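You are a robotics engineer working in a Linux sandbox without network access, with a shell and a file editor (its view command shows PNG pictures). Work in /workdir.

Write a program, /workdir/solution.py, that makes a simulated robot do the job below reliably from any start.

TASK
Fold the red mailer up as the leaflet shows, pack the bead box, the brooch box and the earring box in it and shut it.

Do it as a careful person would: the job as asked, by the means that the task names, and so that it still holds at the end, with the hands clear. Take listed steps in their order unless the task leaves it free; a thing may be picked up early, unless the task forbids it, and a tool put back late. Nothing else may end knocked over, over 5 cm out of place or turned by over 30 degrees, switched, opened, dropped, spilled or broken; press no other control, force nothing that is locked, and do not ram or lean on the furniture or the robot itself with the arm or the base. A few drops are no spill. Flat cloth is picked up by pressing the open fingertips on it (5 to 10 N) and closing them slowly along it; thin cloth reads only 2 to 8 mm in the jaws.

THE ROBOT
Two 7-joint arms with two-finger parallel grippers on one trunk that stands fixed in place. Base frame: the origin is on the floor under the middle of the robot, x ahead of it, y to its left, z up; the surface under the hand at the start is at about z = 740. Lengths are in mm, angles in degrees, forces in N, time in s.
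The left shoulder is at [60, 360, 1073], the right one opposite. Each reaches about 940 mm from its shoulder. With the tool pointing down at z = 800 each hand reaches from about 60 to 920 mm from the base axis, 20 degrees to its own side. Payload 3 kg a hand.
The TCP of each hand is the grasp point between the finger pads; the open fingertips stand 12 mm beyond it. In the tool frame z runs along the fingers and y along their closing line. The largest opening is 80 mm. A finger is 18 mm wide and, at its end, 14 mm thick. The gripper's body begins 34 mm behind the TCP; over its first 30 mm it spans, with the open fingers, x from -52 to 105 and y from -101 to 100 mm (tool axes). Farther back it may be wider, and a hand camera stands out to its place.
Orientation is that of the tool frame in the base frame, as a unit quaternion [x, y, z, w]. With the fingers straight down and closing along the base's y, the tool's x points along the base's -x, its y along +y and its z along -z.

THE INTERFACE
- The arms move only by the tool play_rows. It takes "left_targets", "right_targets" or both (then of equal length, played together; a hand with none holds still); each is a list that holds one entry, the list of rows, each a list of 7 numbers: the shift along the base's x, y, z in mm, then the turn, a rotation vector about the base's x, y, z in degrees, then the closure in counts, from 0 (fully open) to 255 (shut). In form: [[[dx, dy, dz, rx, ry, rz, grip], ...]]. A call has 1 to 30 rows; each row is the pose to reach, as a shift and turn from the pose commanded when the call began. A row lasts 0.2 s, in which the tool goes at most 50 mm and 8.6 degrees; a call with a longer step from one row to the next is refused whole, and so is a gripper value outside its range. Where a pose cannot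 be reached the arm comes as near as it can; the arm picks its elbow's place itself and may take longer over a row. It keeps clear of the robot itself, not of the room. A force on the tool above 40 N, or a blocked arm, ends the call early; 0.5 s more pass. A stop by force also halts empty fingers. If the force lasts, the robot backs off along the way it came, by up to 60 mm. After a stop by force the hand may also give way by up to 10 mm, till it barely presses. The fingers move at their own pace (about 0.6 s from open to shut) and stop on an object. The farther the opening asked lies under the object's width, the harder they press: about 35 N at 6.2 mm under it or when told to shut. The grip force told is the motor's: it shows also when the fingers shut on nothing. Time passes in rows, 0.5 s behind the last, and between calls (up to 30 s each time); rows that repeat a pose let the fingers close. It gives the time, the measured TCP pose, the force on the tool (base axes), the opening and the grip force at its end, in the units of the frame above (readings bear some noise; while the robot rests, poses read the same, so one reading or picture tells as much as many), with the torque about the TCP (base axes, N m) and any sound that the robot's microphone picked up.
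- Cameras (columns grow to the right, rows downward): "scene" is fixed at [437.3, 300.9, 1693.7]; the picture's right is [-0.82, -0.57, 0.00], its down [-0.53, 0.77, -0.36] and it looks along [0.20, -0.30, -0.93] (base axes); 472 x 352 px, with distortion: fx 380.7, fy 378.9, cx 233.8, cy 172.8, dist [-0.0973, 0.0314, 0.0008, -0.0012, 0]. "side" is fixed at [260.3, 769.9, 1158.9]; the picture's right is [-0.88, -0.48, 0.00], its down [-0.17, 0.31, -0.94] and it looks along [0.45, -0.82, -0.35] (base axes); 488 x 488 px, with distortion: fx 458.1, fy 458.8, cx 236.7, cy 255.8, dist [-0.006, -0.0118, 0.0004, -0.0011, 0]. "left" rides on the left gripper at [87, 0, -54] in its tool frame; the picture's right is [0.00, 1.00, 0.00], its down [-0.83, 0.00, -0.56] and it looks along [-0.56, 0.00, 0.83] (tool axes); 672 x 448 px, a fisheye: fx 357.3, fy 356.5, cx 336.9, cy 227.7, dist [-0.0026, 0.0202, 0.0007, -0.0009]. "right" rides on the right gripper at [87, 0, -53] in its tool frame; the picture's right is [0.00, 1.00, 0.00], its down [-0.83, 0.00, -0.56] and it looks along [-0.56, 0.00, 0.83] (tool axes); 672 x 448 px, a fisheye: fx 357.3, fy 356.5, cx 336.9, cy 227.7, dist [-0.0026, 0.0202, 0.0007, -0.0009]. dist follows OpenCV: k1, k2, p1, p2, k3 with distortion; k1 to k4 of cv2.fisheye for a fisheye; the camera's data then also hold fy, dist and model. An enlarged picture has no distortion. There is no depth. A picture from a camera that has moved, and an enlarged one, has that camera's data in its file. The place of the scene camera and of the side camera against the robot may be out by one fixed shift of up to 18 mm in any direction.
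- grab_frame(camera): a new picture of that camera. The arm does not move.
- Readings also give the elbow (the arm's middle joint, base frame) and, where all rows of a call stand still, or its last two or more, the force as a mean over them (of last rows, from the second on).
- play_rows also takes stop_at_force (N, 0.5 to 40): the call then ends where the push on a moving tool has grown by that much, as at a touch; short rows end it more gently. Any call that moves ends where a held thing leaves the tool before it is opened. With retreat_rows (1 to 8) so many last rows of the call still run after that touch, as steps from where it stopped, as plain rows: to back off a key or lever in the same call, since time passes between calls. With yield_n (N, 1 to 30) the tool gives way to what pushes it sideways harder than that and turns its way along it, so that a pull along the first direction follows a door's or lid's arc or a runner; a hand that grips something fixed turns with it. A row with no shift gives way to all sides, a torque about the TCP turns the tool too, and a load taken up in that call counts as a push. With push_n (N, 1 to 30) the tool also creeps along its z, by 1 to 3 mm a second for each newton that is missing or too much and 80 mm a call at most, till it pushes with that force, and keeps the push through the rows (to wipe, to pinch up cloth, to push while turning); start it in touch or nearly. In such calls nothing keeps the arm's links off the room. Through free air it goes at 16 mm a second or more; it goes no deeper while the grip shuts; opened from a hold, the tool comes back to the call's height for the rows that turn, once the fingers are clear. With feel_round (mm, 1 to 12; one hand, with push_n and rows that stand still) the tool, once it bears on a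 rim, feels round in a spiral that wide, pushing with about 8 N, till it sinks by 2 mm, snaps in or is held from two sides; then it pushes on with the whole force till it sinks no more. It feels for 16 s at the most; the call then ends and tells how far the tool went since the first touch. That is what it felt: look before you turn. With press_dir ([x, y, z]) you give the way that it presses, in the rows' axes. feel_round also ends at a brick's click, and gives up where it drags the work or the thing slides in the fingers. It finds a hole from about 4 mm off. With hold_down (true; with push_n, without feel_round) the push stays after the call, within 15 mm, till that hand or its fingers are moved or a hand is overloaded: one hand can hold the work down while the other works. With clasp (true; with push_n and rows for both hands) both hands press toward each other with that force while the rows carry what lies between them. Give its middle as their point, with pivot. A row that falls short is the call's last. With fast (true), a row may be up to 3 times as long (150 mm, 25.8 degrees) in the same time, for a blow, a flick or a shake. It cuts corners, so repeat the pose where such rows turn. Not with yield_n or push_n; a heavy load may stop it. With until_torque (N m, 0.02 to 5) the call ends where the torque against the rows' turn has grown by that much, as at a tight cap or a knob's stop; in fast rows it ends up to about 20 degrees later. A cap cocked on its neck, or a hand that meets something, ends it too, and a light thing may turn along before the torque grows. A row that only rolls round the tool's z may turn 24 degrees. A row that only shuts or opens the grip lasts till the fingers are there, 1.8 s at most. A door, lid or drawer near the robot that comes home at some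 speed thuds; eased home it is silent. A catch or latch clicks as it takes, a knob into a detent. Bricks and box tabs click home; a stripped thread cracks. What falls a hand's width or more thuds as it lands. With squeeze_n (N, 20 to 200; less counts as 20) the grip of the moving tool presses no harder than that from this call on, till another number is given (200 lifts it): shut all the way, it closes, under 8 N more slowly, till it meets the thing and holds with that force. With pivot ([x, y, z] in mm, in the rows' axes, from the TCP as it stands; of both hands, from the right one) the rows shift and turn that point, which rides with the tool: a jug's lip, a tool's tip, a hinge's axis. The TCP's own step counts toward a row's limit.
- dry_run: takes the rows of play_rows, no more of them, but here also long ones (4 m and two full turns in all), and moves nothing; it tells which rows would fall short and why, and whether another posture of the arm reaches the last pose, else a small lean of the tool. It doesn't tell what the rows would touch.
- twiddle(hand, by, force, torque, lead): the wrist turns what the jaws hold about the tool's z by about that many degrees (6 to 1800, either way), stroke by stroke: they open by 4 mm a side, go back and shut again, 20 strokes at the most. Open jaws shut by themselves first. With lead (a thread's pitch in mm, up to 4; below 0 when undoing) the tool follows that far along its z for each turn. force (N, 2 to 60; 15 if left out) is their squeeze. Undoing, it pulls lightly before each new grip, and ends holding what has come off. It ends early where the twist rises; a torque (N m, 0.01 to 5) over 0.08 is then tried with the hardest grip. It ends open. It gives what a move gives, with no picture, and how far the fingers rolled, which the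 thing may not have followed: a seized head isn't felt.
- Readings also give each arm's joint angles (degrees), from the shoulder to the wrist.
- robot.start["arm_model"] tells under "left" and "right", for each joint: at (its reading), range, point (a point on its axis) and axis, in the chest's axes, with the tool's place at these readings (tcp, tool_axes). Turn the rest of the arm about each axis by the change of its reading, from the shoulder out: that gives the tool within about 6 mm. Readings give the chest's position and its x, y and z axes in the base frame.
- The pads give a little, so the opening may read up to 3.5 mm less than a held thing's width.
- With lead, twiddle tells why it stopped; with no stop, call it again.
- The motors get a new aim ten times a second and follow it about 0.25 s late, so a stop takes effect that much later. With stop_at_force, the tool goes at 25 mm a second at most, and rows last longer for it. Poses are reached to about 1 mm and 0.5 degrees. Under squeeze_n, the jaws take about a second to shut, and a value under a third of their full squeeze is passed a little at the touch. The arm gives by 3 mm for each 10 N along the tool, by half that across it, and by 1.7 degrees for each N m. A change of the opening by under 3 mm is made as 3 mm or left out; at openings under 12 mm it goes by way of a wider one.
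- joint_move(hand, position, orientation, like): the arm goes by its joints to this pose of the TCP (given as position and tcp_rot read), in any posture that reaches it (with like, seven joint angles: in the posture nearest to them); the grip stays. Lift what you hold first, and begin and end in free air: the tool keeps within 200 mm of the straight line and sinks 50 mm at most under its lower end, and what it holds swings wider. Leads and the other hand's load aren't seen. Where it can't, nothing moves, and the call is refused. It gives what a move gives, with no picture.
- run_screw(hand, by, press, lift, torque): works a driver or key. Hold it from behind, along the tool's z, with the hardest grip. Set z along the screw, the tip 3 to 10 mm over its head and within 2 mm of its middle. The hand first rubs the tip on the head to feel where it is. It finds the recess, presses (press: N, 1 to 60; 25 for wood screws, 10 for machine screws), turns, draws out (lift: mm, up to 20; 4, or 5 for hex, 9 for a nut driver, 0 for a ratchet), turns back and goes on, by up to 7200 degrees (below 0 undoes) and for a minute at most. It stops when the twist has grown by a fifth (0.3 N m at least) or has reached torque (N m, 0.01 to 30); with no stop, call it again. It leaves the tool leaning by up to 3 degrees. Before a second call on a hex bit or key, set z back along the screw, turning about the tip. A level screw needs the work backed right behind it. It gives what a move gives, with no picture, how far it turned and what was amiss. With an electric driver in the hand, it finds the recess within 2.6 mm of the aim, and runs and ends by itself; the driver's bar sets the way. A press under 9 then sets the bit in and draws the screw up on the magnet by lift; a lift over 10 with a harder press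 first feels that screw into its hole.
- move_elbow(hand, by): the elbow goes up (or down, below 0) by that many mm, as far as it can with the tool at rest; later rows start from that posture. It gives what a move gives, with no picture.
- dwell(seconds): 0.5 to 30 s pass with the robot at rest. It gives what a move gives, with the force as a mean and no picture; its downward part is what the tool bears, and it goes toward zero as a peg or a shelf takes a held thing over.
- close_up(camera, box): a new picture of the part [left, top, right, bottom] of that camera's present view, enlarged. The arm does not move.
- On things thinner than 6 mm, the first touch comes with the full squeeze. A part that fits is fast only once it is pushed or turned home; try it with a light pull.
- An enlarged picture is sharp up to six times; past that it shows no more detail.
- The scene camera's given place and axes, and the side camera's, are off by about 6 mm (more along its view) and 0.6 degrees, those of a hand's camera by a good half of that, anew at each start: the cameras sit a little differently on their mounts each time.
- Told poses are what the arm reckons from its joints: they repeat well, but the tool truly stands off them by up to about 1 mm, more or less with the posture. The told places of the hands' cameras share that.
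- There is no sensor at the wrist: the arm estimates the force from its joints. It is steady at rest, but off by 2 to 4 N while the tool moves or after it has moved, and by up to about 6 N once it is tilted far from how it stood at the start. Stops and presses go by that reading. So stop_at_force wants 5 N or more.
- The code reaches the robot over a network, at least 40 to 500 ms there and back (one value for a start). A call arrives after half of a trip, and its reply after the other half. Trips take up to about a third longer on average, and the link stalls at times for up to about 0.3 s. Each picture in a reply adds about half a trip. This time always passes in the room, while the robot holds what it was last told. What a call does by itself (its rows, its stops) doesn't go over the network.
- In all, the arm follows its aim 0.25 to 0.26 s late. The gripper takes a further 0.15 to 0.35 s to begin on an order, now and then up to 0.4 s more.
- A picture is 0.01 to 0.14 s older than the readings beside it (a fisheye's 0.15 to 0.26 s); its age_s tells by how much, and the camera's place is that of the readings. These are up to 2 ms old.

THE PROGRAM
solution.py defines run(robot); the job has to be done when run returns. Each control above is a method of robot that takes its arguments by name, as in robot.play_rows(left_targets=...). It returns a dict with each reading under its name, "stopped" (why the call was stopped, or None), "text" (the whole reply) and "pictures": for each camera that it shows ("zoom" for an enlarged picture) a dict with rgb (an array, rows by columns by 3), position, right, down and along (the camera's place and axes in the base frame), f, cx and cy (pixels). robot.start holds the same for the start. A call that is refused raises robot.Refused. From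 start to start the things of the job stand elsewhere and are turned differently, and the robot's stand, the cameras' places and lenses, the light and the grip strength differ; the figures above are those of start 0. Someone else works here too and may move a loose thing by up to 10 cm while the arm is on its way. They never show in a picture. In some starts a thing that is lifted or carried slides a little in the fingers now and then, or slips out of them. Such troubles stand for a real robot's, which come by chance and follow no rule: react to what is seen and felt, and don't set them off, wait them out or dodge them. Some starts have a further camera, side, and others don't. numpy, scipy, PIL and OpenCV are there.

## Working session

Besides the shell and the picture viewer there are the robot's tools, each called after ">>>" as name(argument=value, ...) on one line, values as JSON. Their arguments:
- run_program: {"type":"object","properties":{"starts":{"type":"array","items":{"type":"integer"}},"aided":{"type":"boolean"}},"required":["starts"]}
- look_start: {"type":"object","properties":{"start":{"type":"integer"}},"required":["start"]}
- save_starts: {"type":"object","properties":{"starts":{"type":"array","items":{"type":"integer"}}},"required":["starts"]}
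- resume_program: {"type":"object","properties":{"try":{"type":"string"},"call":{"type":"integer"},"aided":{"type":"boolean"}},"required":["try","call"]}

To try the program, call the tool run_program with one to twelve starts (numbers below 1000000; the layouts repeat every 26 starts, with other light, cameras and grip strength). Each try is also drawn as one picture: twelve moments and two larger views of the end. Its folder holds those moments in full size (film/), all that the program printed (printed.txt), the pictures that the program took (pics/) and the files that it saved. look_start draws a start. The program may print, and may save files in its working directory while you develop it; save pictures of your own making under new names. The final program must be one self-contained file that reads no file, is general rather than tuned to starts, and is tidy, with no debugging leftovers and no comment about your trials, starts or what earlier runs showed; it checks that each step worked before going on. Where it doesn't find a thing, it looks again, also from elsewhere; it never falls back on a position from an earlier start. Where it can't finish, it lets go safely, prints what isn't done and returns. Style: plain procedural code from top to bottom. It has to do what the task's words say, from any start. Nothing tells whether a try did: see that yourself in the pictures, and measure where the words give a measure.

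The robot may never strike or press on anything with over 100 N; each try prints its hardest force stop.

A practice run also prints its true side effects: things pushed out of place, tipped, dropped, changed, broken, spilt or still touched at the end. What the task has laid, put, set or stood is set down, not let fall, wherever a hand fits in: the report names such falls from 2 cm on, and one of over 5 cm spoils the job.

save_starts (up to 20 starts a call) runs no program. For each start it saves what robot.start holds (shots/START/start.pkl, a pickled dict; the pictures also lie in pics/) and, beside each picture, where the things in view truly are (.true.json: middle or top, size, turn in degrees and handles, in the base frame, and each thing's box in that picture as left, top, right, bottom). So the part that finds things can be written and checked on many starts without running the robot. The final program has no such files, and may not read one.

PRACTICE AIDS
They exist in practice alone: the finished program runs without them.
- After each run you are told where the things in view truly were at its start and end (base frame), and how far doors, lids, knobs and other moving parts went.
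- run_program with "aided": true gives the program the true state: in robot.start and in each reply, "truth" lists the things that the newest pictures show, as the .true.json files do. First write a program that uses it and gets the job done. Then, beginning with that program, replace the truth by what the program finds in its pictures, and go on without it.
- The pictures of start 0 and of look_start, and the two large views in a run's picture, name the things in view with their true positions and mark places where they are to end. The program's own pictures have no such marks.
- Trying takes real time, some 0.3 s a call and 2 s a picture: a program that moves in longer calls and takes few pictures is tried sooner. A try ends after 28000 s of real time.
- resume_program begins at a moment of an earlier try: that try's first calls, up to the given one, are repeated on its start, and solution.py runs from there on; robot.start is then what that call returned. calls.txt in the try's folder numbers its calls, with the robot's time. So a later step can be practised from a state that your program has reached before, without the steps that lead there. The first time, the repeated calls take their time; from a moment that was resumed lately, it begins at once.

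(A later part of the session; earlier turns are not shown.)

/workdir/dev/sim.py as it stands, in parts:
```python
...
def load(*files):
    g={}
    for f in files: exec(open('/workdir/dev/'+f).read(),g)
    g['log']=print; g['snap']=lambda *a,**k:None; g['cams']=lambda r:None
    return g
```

```bash
cd /workdir/runs; for s in 65 ; do echo == $s; cut -c1-210 032_start$s/log.txt | head -170; done
```

```text
== 65
0 find_blank () c0 t0
  boxes be:q0.72,-6.5,-3.1,4 br:q0.88,-5.3,-3.4,1 ea:q0.84,-5.7,-4.1,-0
  blank c20 t44 M-0.9,0.8,-0.2 
  z 741.1 at [ 678. -243. -120.] work [ 620. -175.  -95.] mounts [-0.3, 4.2, -1.2, -0.2, 0.4, 0.5, -0.7, -0.5, -0.7, -0.3, 0.2, -0.2]
1 start_folding () c22 t44
  press right load 27 unl -1 n4 [49.6, 62.6, 7.0] F[8, -4, 24] w77.1 g0
  look l  c31 t65 M-1.9,2.0,-0.0 
       saw 0.92 err 0.5,-0.8,0.0 
  pry_front_up c42 t88 M-1.9,2.6,-0.8 F=37
  route [[650.0, -208.0, -108.0], [620.0, -175.0, -95.0]] spot None
  carry_to_workplace c50 t106 M-2.4,1.8,-0.2 F=69
  carried [-34.6, -63.8, 39.2] F[-1, -1, 4] w2.6 g45 [402.9, -185.8, 297.3] F[0, 2, -2] w77.1 g0
  look r  c54 t109 M-2.4,1.8,-0.2 F=69
       saw 0.93 err 0.1,-0.9,0.0 
  press right load 20 unl -1 n4 [61.2, 152.8, 7.0] F[6, -8, 16] w77.1 g0
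  ! c61 t126 raise_back<g left hand out of reach, approached as far as the arm can: row 18 (row 18: the arm is stretched; short by 4.0 mm and 1.0 degrees)
  raise_back c68 t148 M0.2,1.8,0.4 F=69 B=37
  look r B,F c75 t163 M-0.2,2.2,0.2 F=49
       saw 0.89 err 0.7,-1.3,0.0 
2 stand_ends_up (1,) c75 t163
  press left load 28 unl 1 n4 [-180.7, 0.8, 7.4] F[-6, -9, 26] w76.5 g0
  look r  c84 t177 M0.1,2.7,0.1 F=49 B=37
       saw 0.88 err 0.9,-1.5,-0.1 
  overfold_back c95 t212 M0.4,-1.2,-1.0 B=83
  look r B c99 t216 M0.3,-1.1,-1.1 F=49 B=83
       saw 0.93 err 0.9,-1.3,0.0 
  overfold_front c107 t239 M-1.0,6.8,1.1 F=84 B=83
  look r F c111 t242 M-0.9,6.4,0.9 F=84 B=83
       saw 0.93 err 1.0,-1.1,0.3 
  fold_ears c124 t286 M-0.4,0.1,-0.2 Rfe=78 Rbe=78
  look r Rfe,Rbe c129 t294 M-0.4,0.1,-0.3 F=73 B=74
       saw 0.88 err 0.5,-2.1,0.2 
3 stand_ends_up (-1,) c132 t301
  press right load 28 unl -2 n3 [182.1, -0.1, 6.8] F[4, -10, 25] w77.4 g1
  look l  c140 t317 M-0.9,2.0,-0.2 F=73 B=74 Rfe=78 Rbe=78
       saw 0.95 err 0.2,-0.9,0.4 
  fold_ears c153 t361 M-0.5,2.2,-0.2 Lfe=83 Lbe=78 Rfe=78 Rbe=78
  look l Lfe,Lbe c157 t368 M-0.5,2.5,-0.7 F=73 B=73 Lfe=83 Rfe=77 Rbe=78
       saw 0.93 err 0.3,-0.9,0.5 
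4 build_side_wall (1,) c160 t375
  look r  c163 t381 M-0.4,0.9,-0.0 Lfe=83 Lbe=78 Rfe=77 Rbe=78
       saw 0.88 err 0.6,-2.2,-0.2 
  raise_flap c175 t415 M-0.2,0.2,0.2 F=90 B=73 Lfe=83 Lbe=78 Ro=46
  look r Ro c179 t422 M-0.1,0.2,0.3 F=90 B=73 Lfe=83 Lbe=78 Rfe=86 Rbe=78
       saw 0.88 err -2.0,0.2,0.5 
  nudge_back_wall c182 t432 M1.5,-0.5,-0.7 F=90 B=83 Lfe=83 Lbe=78 Rfe=85 Rbe=78
  roll_flap c194 t449 M0.5,-0.3,-0.6 F=90 B=80 Lfe=83 Lbe=78 Rfe=90 Rbe=89 Ro=90 Rt=66 Ri=77
    seat [78.0, -14.2, 27.6] F[-1, 1, 0] w26.2 g1  
    seat [83.0, -14.2, 27.1] F[-3, 2, 0] w16.6 g1  
    seat [86.7, -14.2, 26.7] F[-5, 1, 1] w9.0 g28  
    seat [86.5, -14.4, 26.8] F[-2, 1, 1] w13.1 g1  
    seat [85.2, -13.1, 20.7] F[-1, -5, 20] w12.8 g0  
    seat [85.4, -12.9, 20.7] F[0, -5, 20] w9.0 g30  
    seat [85.1, -13.0, 21.1] F[-1, 1, 1] w17.0 g1  
    seat [84.9, -13.1, 21.2] F[-1, 1, -1] w12.2 g0  
    seat [85.6, -13.1, 21.2] F[-1, 1, 0] w9.0 g30  
    seat [85.4, -13.1, 21.2] F[-1, 1, -1] w13.1 g1  
    seat [85.9, -14.5, 27.1] F[-2, 1, -3] w13.1 g1  
    seat [77.8, -14.4, 27.8] F[1, 0, -1] w26.2 g1  
    seat [83.1, -14.2, 26.9] F[-2, 0, -1] w15.4 g1  
    seat [86.3, -14.3, 26.9] F[-3, -1, 0] w9.0 g30  
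    seat [86.1, -14.4, 26.9] F[-2, 0, 0] w13.1 g1  
    seat [84.7, -13.7, 20.6] F[0, -9, 24] w12.8 g0  
    seat [85.2, -13.2, 20.7] F[0, -6, 22] w9.0 g25  
    seat [85.1, -13.3, 20.9] F[0, 1, 0] w17.0 g0  
    seat [85.0, -12.3, 21.0] F[0, -1, 3] w12.2 g0  
    seat [85.1, -12.4, 21.0] F[0, 0, 3] w9.0 g18  
    seat [85.2, -12.4, 21.0] F[1, 0, 3] w13.1 g0  
    seat [85.7, -14.5, 27.1] F[-1, 1, -3] w13.4 g0  
    seat [77.8, -14.3, 27.5] F[2, 1, -2] w25.9 g1  
    seat [82.9, -14.3, 27.5] F[1, 2, -2] w15.4 g2  
    seat [86.1, -14.5, 27.1] F[-3, 1, -2] w9.0 g31  
    seat [85.7, -14.3, 27.2] F[-1, 2, -2] w13.1 g1  
    seat [85.1, -13.6, 20.6] F[0, -9, 24] w12.8 g0  
    seat [85.3, -13.4, 20.6] F[1, -7, 24] w9.0 g21  
    seat [84.8, -12.5, 21.0] F[-1, 0, 2] w17.3 g0  
    seat [84.7, -12.6, 20.9] F[-1, 0, 1] w12.2 g1  
    seat [85.6, -12.7, 20.8] F[-1, 0, 3] w9.0 g29  
    seat [85.5, -12.8, 20.8] F[-1, 0, 3] w13.1 g0  
    seat [85.8, -14.3, 26.7] F[-2, 0, -3] w13.1 g0  
  seat c228 t504 M0.9,-0.3,-0.6 F=90 B=81 Lfe=83 Lbe=78 Rfe=90 Rbe=90 Ro=90 Rt=65 Ri=111
  look r Ro c237 t518 M0.7,-0.2,-0.7 Lfe=83 Lbe=78 Rfe=81 Rt=40 Ri=68
       saw 0.88 err 0.8,-1.2,0.0 Rt=47/40 Ri=54/68
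  TROUBLE the right wall did not lock
  trouble c237 t518 M-0.8,1.2,-0.0 Lfe=83 Lbe=78 Rfe=81 Rt=40 Ri=68
  recover
  look lr F,B,lid,tuck c250 t542 M-0.8,1.6,-0.0 Rfe=81 Rt=40 Ri=68
       saw 0.91 err 0.5,-1.4,0.3 Rfe=78/81 Rt=47/40 Ri=54/68
  look r  c253 t548 M-0.2,1.1,-0.3 F=84 B=80 Lfe=83 Rfe=81 Rbe=78 Ro=50 Rt=40 Ri=68
       saw 0.93 err 0.8,-1.2,0.2 Lfe=78/83 Rfe=77/81 Rbe=83/78 Rt=47/40 Ri=54/68
  nudge_back_wall c261 t569 M-1.2,-0.5,-0.4 F=90 B=82 Lfe=83 Lbe=78 Rfe=85 Ri=68
  roll_flap c270 t580 M-1.1,-0.5,-0.4 F=90 B=78 Lfe=83 Lbe=78 Rfe=89 Rbe=89 Ro=88 Rt=53 Ri=92
    seat [77.0, -13.6, 27.6] F[-1, 1, -1] w26.2 g1  
    seat [82.1, -13.8, 27.0] F[-3, 1, -1] w13.4 g2  
    seat [85.4, -14.4, 26.5] F[-6, 0, -1] w8.6 g29  
    seat [84.9, -14.1, 26.7] F[-3, 1, -2] w13.1 g2  
    seat [84.6, -13.0, 21.9] F[0, -3, 21] w13.1 g2  
    seat [84.4, -12.9, 21.8] F[0, -4, 22] w8.6 g31  
    seat [83.7, -12.8, 22.1] F[-2, 2, 2] w17.0 g1  
    seat [83.5, -12.8, 22.0] F[-2, 1, 2] w12.2 g2  
    seat [83.7, -12.9, 21.8] F[-2, 1, 2] w8.6 g30  
    seat [83.8, -12.9, 21.9] F[-2, 1, 4] w12.8 g0  
    seat [85.5, -14.2, 26.5] F[0, 2, -2] w12.8 g1  
    seat [77.8, -13.8, 27.6] F[0, 2, 0] w26.2 g1  
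    seat [82.5, -14.1, 26.6] F[-2, 2, -2] w15.4 g1  
    seat [85.4, -14.4, 27.2] F[-6, 2, 0] w9.0 g18  
    seat [85.0, -14.4, 26.8] F[-3, 3, -1] w13.1 g1  
    seat [84.6, -13.2, 21.1] F[0, -8, 25] w13.1 g0  
    seat [83.8, -13.0, 20.8] F[-3, -7, 24] w9.0 g18  
    seat [83.5, -12.8, 21.3] F[-2, 1, 0] w17.0 g0  
    seat [83.2, -12.9, 21.7] F[-2, 1, -1] w12.2 g0  
    seat [83.4, -12.9, 21.5] F[-1, 1, -1] w9.0 g30  
    seat [83.1, -12.9, 21.7] F[-2, 0, -1] w13.1 g0  
    seat [85.2, -13.9, 27.0] F[-2, 2, -3] w13.1 g1  
    seat [77.2, -14.0, 26.8] F[0, 1, 0] w26.2 g1  
    seat [82.5, -13.9, 26.9] F[-1, 0, 0] w12.8 g1  
    seat [85.8, -14.3, 27.2] F[-5, 1, 0] w9.0 g29  
    seat [85.2, -13.9, 26.7] F[-1, 1, -2] w13.1 g1  
    seat [84.6, -13.3, 20.5] F[0, -9, 26] w12.8 g0  
    seat [83.7, -13.0, 20.5] F[-2, -8, 24] w9.0 g28  
    seat [83.8, -12.7, 21.0] F[1, -2, 1] w17.3 g1  
    seat [83.6, -12.7, 21.0] F[0, -2, 2] w12.2 g0  
    seat [83.6, -12.7, 20.9] F[0, -2, 2] w9.0 g17  
    seat [83.7, -12.7, 20.9] F[1, -2, 2] w13.1 g0  
    seat [84.9, -14.0, 26.7] F[-1, 0, -3] w13.4 g1  
  seat c304 t634 M-0.9,-0.5,-0.5 F=90 B=81 Lfe=83 Lbe=78 Rfe=90 Rbe=90 Ro=90 Rt=66 Ri=113
  look r Ro c313 t649 M-1.0,-0.4,-0.2 Lfe=83 Lbe=78 Rfe=81 Rt=39 Ri=72
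       saw 0.87 err 0.9,-1.5,0.3 Lfe=78/83 Rfe=76/81 Rt=47/39 Ri=54/72
  TROUBLE the right wall did not lock
  trouble c313 t649 M-0.9,1.5,-0.3 Lfe=83 Lbe=78 Rfe=81 Rt=39 Ri=72
  recover
  look lr F,B,lid,tuck c326 t672 M-0.9,1.4,-0.3 Rfe=81 Rt=39 Ri=72
       saw 0.90 err 0.1,-0.9,0.3 Rfe=76/81 Rt=47/39 Ri=54/72
  look r  c329 t678 M-0.4,0.9,-0.4 F=84 B=80 Rfe=81 Rbe=78 Ro=50 Rt=39 Ri=72
       saw 0.92 err 1.1,-1.1,0.3 Rbe=88/78 Rt=47/39 Ri=54/72
  nudge_back_wall c337 t698 M-1.7,-0.9,0.3 F=90 B=81 Lfe=82 Lbe=78 Rfe=86 Ri=72
  roll_flap c346 t712 M-1.5,-0.7,-0.1 F=90 B=77 Lfe=82 Lbe=78 Rfe=89 Rbe=89 Ro=88 Rt=51 Ri=92
    seat [76.2, -13.6, 26.5] F[-2, 2, -1] w26.2 g1  
    seat [81.7, -14.0, 26.7] F[-3, 1, -2] w13.4 g3  
    seat [85.4, -14.0, 26.5] F[-6, 1, 1] w8.6 g30  
    seat [83.9, -13.7, 26.6] F[-4, 1, 0] w13.1 g2  
    seat [83.4, -12.2, 22.0] F[-3, -7, 23] w13.1 g1  
    seat [84.0, -11.9, 21.8] F[-2, -5, 23] w8.6 g28  
    seat [83.3, -11.7, 22.4] F[-1, 1, 1] w17.0 g1  
    seat [82.9, -11.6, 22.5] F[-2, 0, 0] w12.2 g1  
    seat [83.6, -11.7, 22.1] F[-1, 0, -1] w8.6 g29  
    seat [83.3, -11.7, 22.3] F[-2, 0, -1] w12.8 g1  
    seat [84.0, -13.7, 26.2] F[-1, 1, -3] w12.8 g1  
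    seat [76.5, -13.2, 27.4] F[-1, 1, 0] w25.9 g1  
    seat [81.6, -13.8, 27.0] F[-2, 0, -2] w15.4 g0  
    seat [84.9, -13.6, 26.8] F[-6, 0, -1] w9.0 g18  
    seat [84.6, -13.7, 26.6] F[-3, 1, -2] w13.1 g1  
    seat [84.2, -12.3, 21.1] F[0, -7, 24] w13.1 g0  
    seat [83.2, -12.0, 21.1] F[-1, -7, 24] w9.0 g30  
    seat [83.2, -11.9, 21.5] F[0, -1, 3] w17.0 g0  
    seat [83.1, -11.8, 21.5] F[0, -1, 3] w12.2 g1  
    seat [83.1, -11.8, 21.4] F[0, 0, 3] w9.0 g18  
    seat [83.0, -11.8, 21.4] F[0, 0, 4] w13.1 g1  
    seat [84.2, -13.4, 26.2] F[-1, 0, -1] w13.1 g1  
    seat [76.5, -13.6, 27.1] F[1, 1, 0] w26.6 g0  
    seat [82.2, -13.7, 26.5] F[0, 1, 0] w14.7 g0  
    seat [85.2, -14.2, 26.8] F[-3, 0, 0] w9.0 g29  
    seat [84.7, -13.8, 26.3] F[-1, 1, 0] w12.8 g0  
    seat [83.6, -12.4, 20.6] F[1, -6, 25] w12.8 g0  
    seat [83.2, -12.2, 20.5] F[0, -7, 25] w9.0 g28  
    seat [82.4, -11.9, 21.2] F[-1, 2, -1] w17.0 g0  
    seat [82.3, -12.0, 21.1] F[-1, 1, 0] w12.2 g0  
    seat [82.9, -11.9, 21.1] F[0, 1, 0] w9.0 g30  
    seat [82.9, -11.9, 21.1] F[0, 2, 0] w13.1 g0  
    seat [84.6, -14.0, 26.7] F[-2, 2, -4] w13.1 g1  
```

```bash
cd /workdir/runs; for s in 76 62 79; do echo == $s; cut -c1-210 032_start$s/log.txt | head -150; done
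```

```text
== 76
0 find_blank () c0 t0
  boxes ea:q0.94,5.7,-9.5,2 br:q0.98,2.8,-8.1,1 be:q0.98,1.6,-8.2,1
  blank c20 t48 M0.2,-0.1,0.0 
  z 740.5 at [ 682. -206. -129.] work [ 615. -165.  -95.] mounts [3.0, -1.6, -1.0, -0.1, 0.6, 0.0, -0.8, -0.9, 8.4, 0.0, 0.0, -0.2]
1 start_folding () c22 t48
  press right load 27 unl 1 n4 [49.1, 62.6, 8.1] F[5, -6, 26] w77.0 g1
  look l  c31 t70 M-0.6,0.8,-0.1 
       saw 0.92 err 0.0,-0.1,0.1 
  pry_front_up c43 t98 M-1.7,3.0,-0.9 F=38
  route [[649.0, -185.0, -112.0], [615.0, -165.0, -95.0]] spot None
  carry_to_workplace c51 t118 M-3.0,1.9,0.1 F=69
  carried [-34.6, -64.1, 39.5] F[1, 0, 4] w2.9 g43 [412.6, -178.7, 297.7] F[0, 0, 1] w77.0 g0
  look r  c55 t122 M-3.0,2.1,0.1 F=69
       saw 0.93 err 0.1,1.2,-0.1 
  press right load 20 unl 2 n3 [61.4, 152.0, 8.0] F[4, -8, 20] w77.0 g1
  raise_back c68 t164 M0.8,-1.6,-0.3 F=70 B=38
  look r B,F c75 t180 M0.7,-1.5,-0.2 F=50
       saw 0.89 err 0.2,1.0,-0.1 
2 stand_ends_up (1,) c75 t180
  press left load 28 unl -0 n3 [-180.3, 1.6, 7.7] F[-7, -6, 24] w77.0 g0
  look r  c83 t194 M0.5,0.0,0.2 F=49 B=38
       saw 0.87 err 0.2,0.5,-0.3 
  overfold_back c94 t232 M0.8,-3.3,-0.6 B=84
  look r B c98 t236 M0.8,-3.4,-1.0 F=49 B=84
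       saw 0.93 err 0.4,1.0,-0.1 
  overfold_front c105 t260 M-0.4,5.1,1.3 F=84
  look r F c109 t265 M-0.2,4.9,1.7 F=84 B=84
       saw 0.93 err 0.2,0.8,-0.3 
  fold_ears c122 t311 M-0.4,-1.8,0.0 Rfe=76 Rbe=80
  look r Rfe,Rbe c127 t320 M-0.2,-1.7,-0.1 F=74 B=74
       saw 0.88 err 0.1,0.6,-0.0 
3 stand_ends_up (-1,) c130 t328
  press right load 28 unl 0 n3 [181.2, 0.8, 7.8] F[1, -9, 26] w77.0 g0
  look l  c138 t345 M-0.4,-0.2,-0.3 F=74 B=74 Rfe=76 Rbe=80
       saw 0.94 err 0.4,0.5,0.4 
  fold_ears c151 t392 M-0.5,1.1,0.0 Lfe=81 Lbe=79 Rfe=76 Rbe=80
  look l Lfe,Lbe c155 t399 M-0.5,1.2,-0.3 F=75 B=76 Lfe=81 Rfe=76 Rbe=80
       saw 0.94 err 0.5,0.2,0.1 
4 build_side_wall (1,) c158 t408
  look r  c161 t414 M-0.5,-0.2,0.3 Lfe=81 Lbe=79 Rfe=76 Rbe=80
       saw 0.91 err 0.1,0.5,-0.4 
  raise_flap c173 t451 M-2.2,0.5,-0.1 F=90 B=75 Lfe=81 Lbe=79 Ro=46
  look r Ro c177 t458 M-2.2,0.5,-0.1 F=90 B=75 Lfe=81 Lbe=79 Rfe=85 Rbe=80
       saw 0.87 err -0.3,1.2,0.1 Rfe=81/85
  nudge_back_wall c180 t469 M0.6,-1.1,0.1 F=90 B=84 Lfe=81 Lbe=79 Rfe=85 Rbe=80
  roll_flap c192 t489 M0.4,-1.2,-0.1 F=90 B=82 Lfe=81 Lbe=79 Rfe=90 Rbe=89 Ro=90 Rt=77 Ri=65
    seat [77.6, -14.1, 27.7] F[-1, 1, 0] w26.6 g1  
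    seat [83.0, -14.1, 28.7] F[-2, 0, 4] w15.8 g4  
    seat [85.6, -14.1, 29.1] F[-5, 1, 4] w9.4 g15  
    seat [85.5, -14.0, 26.9] F[-2, 1, 1] w13.3 g1  
    seat [84.8, -13.0, 21.4] F[1, -7, 23] w13.3 g0  
    seat [85.2, -12.5, 21.5] F[2, -7, 23] w10.1 g24  
    seat [85.3, -12.5, 21.7] F[1, 0, 0] w17.3 g0  
    seat [85.3, -12.5, 21.7] F[1, 0, 0] w12.2 g0  
    seat [85.3, -12.5, 21.6] F[1, 1, 0] w9.4 g17  
    seat [85.3, -12.4, 21.7] F[1, 0, 0] w13.3 g0  
  ! c204 t511 logged<seat_tab heard: click
    seat [85.8, -14.1, 27.4] F[0, 0, -1] w13.3 g0 CLICK F=90 B=88 Rfe=89 Rbe=89 Ro=90 Rt=84 Ri=96
    seat [77.6, -13.9, 27.3] F[2, 0, 2] w26.3 g0 CLICK F=90 B=88 Rfe=89 Rbe=89 Ro=90 Rt=84 Ri=96
    seat [82.7, -14.0, 27.1] F[0, 0, 0] w15.1 g0 CLICK F=90 B=88 Rfe=89 Rbe=89 Ro=90 Rt=84 Ri=96
    seat [86.6, -14.7, 27.1] F[-5, 1, -1] w9.4 g28 CLICK F=90 B=88 Rfe=90 Rbe=89 Ro=90 Rt=84 Ri=97
    seat [85.6, -14.3, 27.2] F[-1, 1, -1] w13.3 g0 CLICK F=90 B=88 Rfe=89 Rbe=89 Ro=90 Rt=83 Ri=96
    seat [83.8, -13.4, 19.4] F[0, -8, 22] w13.3 g0 CLICK F=90 B=88 Rfe=90 Rbe=90 Ro=90 Rt=90 Ri=89
  seat c209 t519 M0.4,-1.2,-0.1 F=90 B=88 Lfe=81 Lbe=79 Rfe=90 Rbe=90 Ro=90 Rt=90 Ri=89
  look r Ro c218 t535 M0.4,-1.5,0.4 Lfe=81 Lbe=79 Rfe=89 Rt=90
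       saw 0.91 err -0.3,1.4,-0.5 Rt=85/90
5 build_side_wall (-1,) c218 t535
  look l  c221 t540 M0.2,-1.5,0.5 F=90 Lfe=81 Rfe=89 Rbe=89 Ro=90 Rt=90 Ri=89
       saw 0.93 err 0.5,1.4,-0.2 Rt=85/90 Ri=95/89
  raise_flap c233 t575 M-0.2,0.6,0.1 F=90 B=88 Rfe=89 Rbe=89 Ro=90 Rt=90 Ri=89
  look l Lo c237 t582 M0.0,0.7,0.1 F=90 B=88 Lfe=86 Lbe=84 Rfe=89 Rbe=89 Ro=90 Rt=90 Ri=89
       saw 0.89 err 1.6,1.4,-0.2 Rt=85/90 Ri=95/89
  roll_flap c248 t605 M-1.2,-1.3,0.1 F=90 Lfe=90 Lbe=90 Lo=90 Lt=99 Li=40 Rfe=89 Rbe=89 Ro=90 Rt=90 Ri=89
    seat [-78.1, -13.9, 27.1] F[-1, 2, 0] w23.8 g3  
    seat [-81.8, -13.8, 28.1] F[-1, 0, 2] w18.4 g25  
    seat [-86.6, -14.0, 29.4] F[1, 2, 4] w9.4 g17  
    seat [-85.4, -14.4, 26.8] F[1, 1, -2] w13.3 g0  
  ! c254 t616 logged<seat_tab heard: click
    seat [-84.1, -13.6, 19.2] F[-2, -5, 15] w13.3 g1 CLICK F=90 Lfe=90 Lbe=90 Lo=90 Lt=90 Li=90
  seat c254 t616 M-1.2,-1.3,0.1 F=90 Lfe=90 Lbe=90 Lo=90 Lt=90 Li=90 Rfe=89 Rbe=89 Ro=90 Rt=90 Ri=89
  look l Lo c263 t631 M-2.1,-1.6,0.3 Lfe=89 Lt=90 Rfe=89 Rbe=89 Ro=90 Rt=90 Ri=89
       saw 0.91 err 1.2,1.3,0.1 Lt=85/90 Rt=85/90 Ri=95/89
6 pack_box ('bead box',) c263 t631
  boxes ea:q0.98,2.9,-0.7,1 br:q0.69,0.8,0.1,0 be:q0.88,0.3,-0.1,-1
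  boxes ea:q0.79,1.5,-0.0,0 br:q0.72,-0.3,1.0,0 be:q0.78,-1.1,0.9,-0
  set_box_in c277 t665 M-2.2,-1.8,-0.6 F=90 B=89 Lfe=89 Lbe=89 Lo=90 Lt=90 Li=89 Rt=90
  area 2871.0 be:[-47.2, -4.1, 10.5]y90 ea:[-271.9, 192.3, 13.5]y-33 br:[-308.2, 123.9, 13.5]y-28 M-2.2,-1.9,-0.1 Lfe=89 Lbe=89 Lo=90 Lt=90 Li=89 Rfe=89 Ro=90 Rt=90 Ri=89
7 pack_box ('brooch box',) c281 t671
  boxes ea:q1.00,1.7,0.0,0 br:q0.95,0.6,0.7,-0
  boxes ea:q1.00,2.6,-1.0,1 br:q0.72,0.8,0.6,-0
  set_box_in c295 t701 M0.1,-1.7,-0.3 F=90 B=89 Lt=90 Rfe=89 Rbe=89 Ro=90 Rt=90 Ri=89
  area 5544.0 be:[-45.2, -3.9, 10.5]y90 ea:[-272.0, 193.3, 13.5]y-33 br:[41.2, -4.5, 10.5]y1 M-0.2,-1.7,-0.1 Lfe=89 Lo=90 Lt=90 Li=89 Rfe=89 Rbe=89 Ro=90 Rt=90 Ri=89
8 pack_box ('earring box',) c299 t707
  boxes ea:q0.85,1.0,-0.3,-0
  boxes ea:q0.97,-2.7,-0.4,0
  boxes 
  TROUBLE the earring box is no longer where it was
  trouble c314 t746 M-0.2,-1.7,-0.1 Lfe=89 Lbe=89 Lo=90 Lt=90 Li=89 Rfe=89 Ro=90 Rt=90
  recover
  look lr F,B,lid,tuck c330 t776 M-0.2,-2.0,-0.1 
       saw 0.94 err 0.5,1.7,-0.3 
  boxes ea:q0.81,-1.6,0.9,0
  boxes 
  TROUBLE the earring box is no longer where it was
  trouble c334 t788 M-0.3,-1.2,-0.0 F=90 B=89 Lfe=89 Lbe=89 Lo=90 Lt=90 Li=89
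  recover
  look lr F,B,lid,tuck c347 t813 M-0.5,-1.7,0.3 
       saw 0.94 err 0.3,1.4,-0.4 
  boxes ea:q0.81,-1.8,0.7,0
  boxes 
  TROUBLE the earring box is no longer where it was
  trouble c351 t823 M-0.1,-0.9,0.1 F=90 B=89 Lfe=89 Lbe=89 Lo=90 Lt=90 Li=89
GUARD
  end c352 t823 M-0.1,-0.9,0.1 F=90 B=89 Lfe=89 Lbe=89 Lo=90 Lt=90 Li=89
cpu 33
== 62
0 find_blank () c0 t0
  boxes be:q0.97,-2.2,1.5,2 br:q0.98,-2.6,0.9,-0 ea:q1.00,-2.5,0.4,0
  blank c20 t44 M-1.2,0.6,0.2 
  z 740.6 at [ 616. -139.  -35.] work [ 560. -160.  -92.] mounts [-1.5, 5.4, 2.7, 0.2, 0.0, 0.3, 5.3, 1.6, -1.1, 0.0, 0.3, 0.3]
1 start_folding () c22 t44
  press left load 27 unl 1 n3 [-48.2, 61.3, 7.4] F[-9, 3, 25] w77.3 g1
  look r  c30 t62 M0.3,0.2,0.2 
       saw 0.93 err 1.3,-0.7,-0.2 
  pry_front_up c44 t88 M0.3,3.2,1.3 F=37
  route [[569.0, -130.0, -64.0], [560.0, -160.0, -92.0]] spot None
  carry_to_workplace c53 t110 M1.5,3.5,0.4 F=69
  carried [35.0, -63.4, 40.1] F[0, -3, 4] w2.9 g29 [-485.9, -106.6, 317.0] F[1, 0, 0] w77.0 g0
  look r F c59 t117 M1.5,18.7,1.0 F=39
       saw 0.94 err 1.4,0.9,-0.0 
  press right load 27 unl 0 n3 [50.4, 62.3, 7.8] F[6, -8, 24] w76.8 g0
  look l  c67 t132 M-1.6,-0.8,-0.1 F=39
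       saw 0.93 err 0.8,0.3,-0.0 
  ! c70 t138 jaws<pinch_front stopped in row 1 (right hand): the force on the tool passed its limit at 40 N (the readings are from after the stop); the commanded pose is now the measured one
  TROUBLE the left hand met something
  trouble c70 t138 M-1.8,2.8,-0.9 F=68
GUARD
  end c71 t138 M-1.8,2.8,-0.9 F=68
cpu 9
== 79
0 find_blank () c0 t0
  boxes ea:q0.87,-4.5,0.6,0 br:q0.95,-4.8,-0.4,3 be:q0.91,-3.7,-0.7,0
  blank c20 t42 M-0.3,-0.5,0.3 
  z 740.5 at [ 610. -169. -139.] work [ 555. -160.  -92.] mounts [-2.2, 5.0, -0.9, 0.1, 0.1, 0.3, -1.9, 0.3, -2.9, -0.2, 0.2, 0.2]
1 start_folding () c22 t42
  press right load 27 unl -0 n3 [49.7, 61.9, 7.9] F[10, -5, 25] w76.8 g0
  look l  c30 t60 M-1.1,-0.1,0.4 
       saw 0.84 err 0.1,0.4,-0.4 
  pry_front_up c41 t83 M-1.8,1.8,-0.6 F=38
  press right load 11 unl -2 n3 [-50.2, 241.9, 8.4] F[1, -1, 8] w0.0 g22
  route [[463.0, -44.0, -115.0], [555.0, -160.0, -92.0]] spot [ 808.  -318.   740.5]
  carry_to_workplace c54 t111 M1.0,1.3,-1.2 F=69
  carried [-34.1, -64.3, 40.5] F[0, 0, 5] w2.7 g29 [148.6, 257.6, 5.0] F[-2, 1, 2] w0.0 g22
  look r  c60 t117 M-0.1,1.8,-1.3 F=69
       saw 0.67 err 1.0,3.6,0.9 
  press right load 20 unl 1 n4 [60.4, 153.9, 10.2] F[-2, -3, 19] w76.2 g0
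  raise_back c74 t154 M-3.0,-3.2,0.4 F=69 B=29
  look r B,F c81 t167 M-4.2,0.1,0.1 F=48
       saw 0.65 err 0.6,5.4,1.7 F=66/48
  VISION WRONG
  TROUBLE the back wall did not come up
  trouble c81 t167 M0.0,0.0,0.0 F=48
  recover
  look lr F,B,lid,tuck c94 t187 M-0.1,-0.6,0.3 
       saw 0.53 err 1.1,5.7,-0.3 Ro=6/0
  VISION WRONG
  press right load 27 unl 0 n3 [49.6, 64.1, 7.9] F[3, -4, 24] w77.2 g0
  look l  c102 t203 M-25.9,58.9,-20.6 F=47 lid=6
       saw 0.47 err 8.7,-4.7,1.3 F=59/47 B=9/0 Lbe=7/1 Lo=7/0 Rbe=6/1 Rw=6/1
  VISION WRONG
  TROUBLE the mailer has moved
  trouble c102 t203 M0.0,0.0,0.1 F=47 lid=6
GUARD
  end c103 t203 M0.0,0.0,0.1 F=47 lid=6
cpu 16
```

View /workdir/runs/032_start79/film.png

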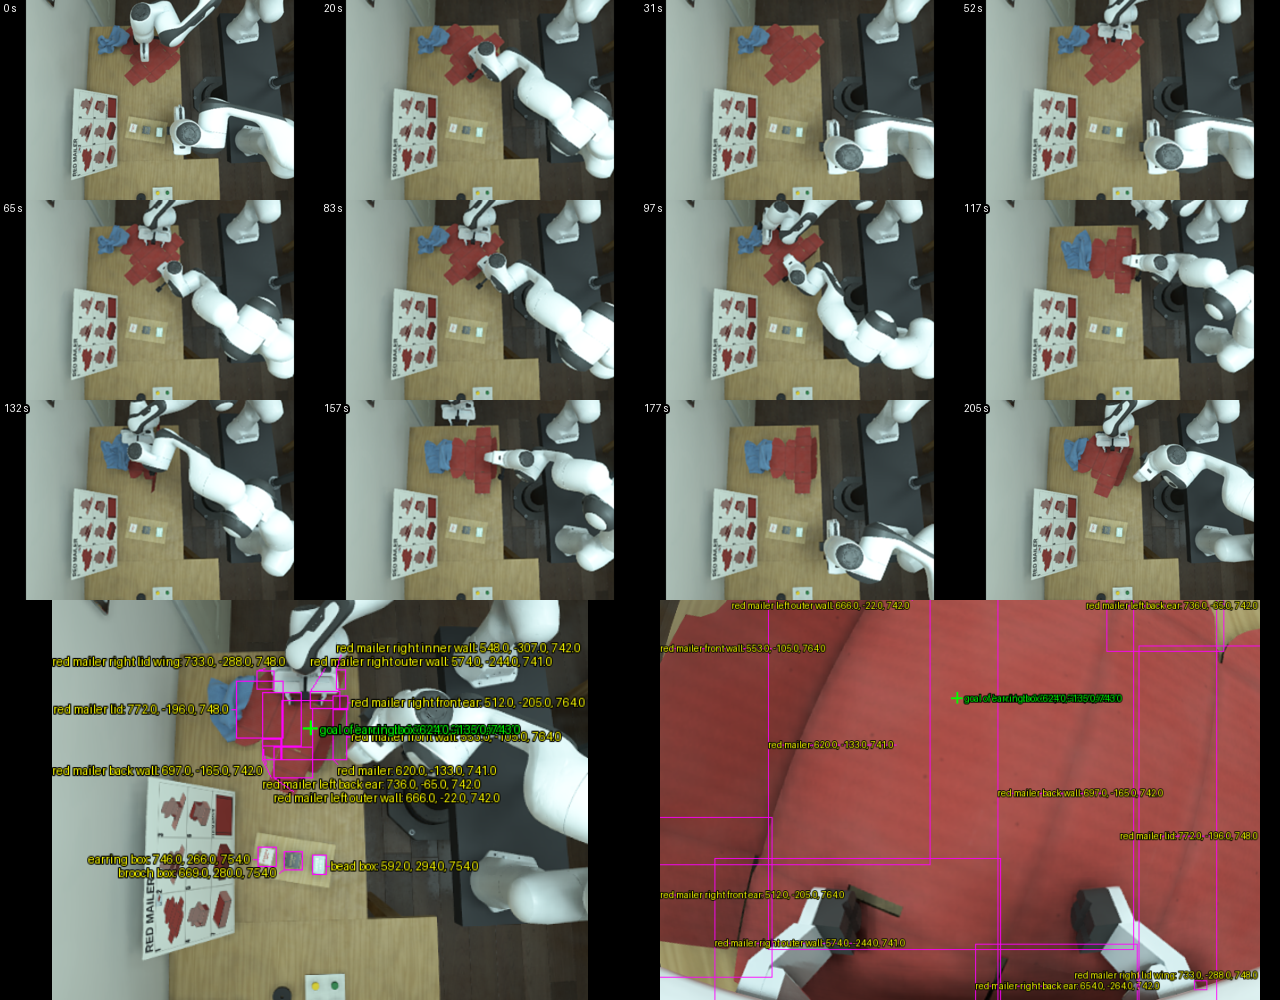

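```bash
cd /workdir/runs; sed -n 1,400p 032_start65/calls.txt | sed -n 195,203p | cut -c1-300; cat > /tmp/a.py <<'E'
import cv2,numpy as np,glob,pickle
fs=sorted(glob.glob('/workdir/runs/032_start76/v*_boxes.pkl'))[-7:-1]
I=[np.ascontiguousarray(pickle.load(open(f,'rb'))['pic']['rgb'][...,::-1]) for f in fs]
for i,f in zip(I,fs): cv2.putText(i,f[-15:],(4,14),0,0.5,(0,255,255))
cv2.imwrite('/workdir/v/a.png',np.vstack([np.hstack(I[:3]),np.hstack(I[3:])]))
E
python /tmp/a.py; ls 032_start65/pics | grep zoom.png | tr '\n' ' '
```

```text
195 449.2 s close_up
196 451.2 s play_rows
197 452.5 s play_rows
198 453.8 s play_rows
199 455.4 s play_rows
200 457.5 s play_rows
201 458.9 s play_rows
202 461.2 s play_rows
203 462.5 s play_rows
028_zoom.png 039_zoom.png 055_zoom.png 065_zoom.png 069_zoom.png 088_zoom.png 096_zoom.png 106_zoom.png 121_zoom.png 124_zoom.png 135_zoom.png 138_zoom.png 155_zoom.png 159_zoom.png 172_zoom.png 188_zoom.png 191_zoom.png 198_zoom.png 212_zoom.png 215_zoom.png 220_zoom.png 233_zoom.png 269_zoom.png 277_zoom.png 278_zoom.png 291_zoom.png 294_zoom.png 304_zoom.png 313_zoom.png 349_zoom.png 358_zoom.png 359_zoom.png 371_zoom.png 374_zoom.png 384_zoom.png 393_zoom.png 429_zoom.png 437_zoom.png 438_zoom.png 439_zoom.png 
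```

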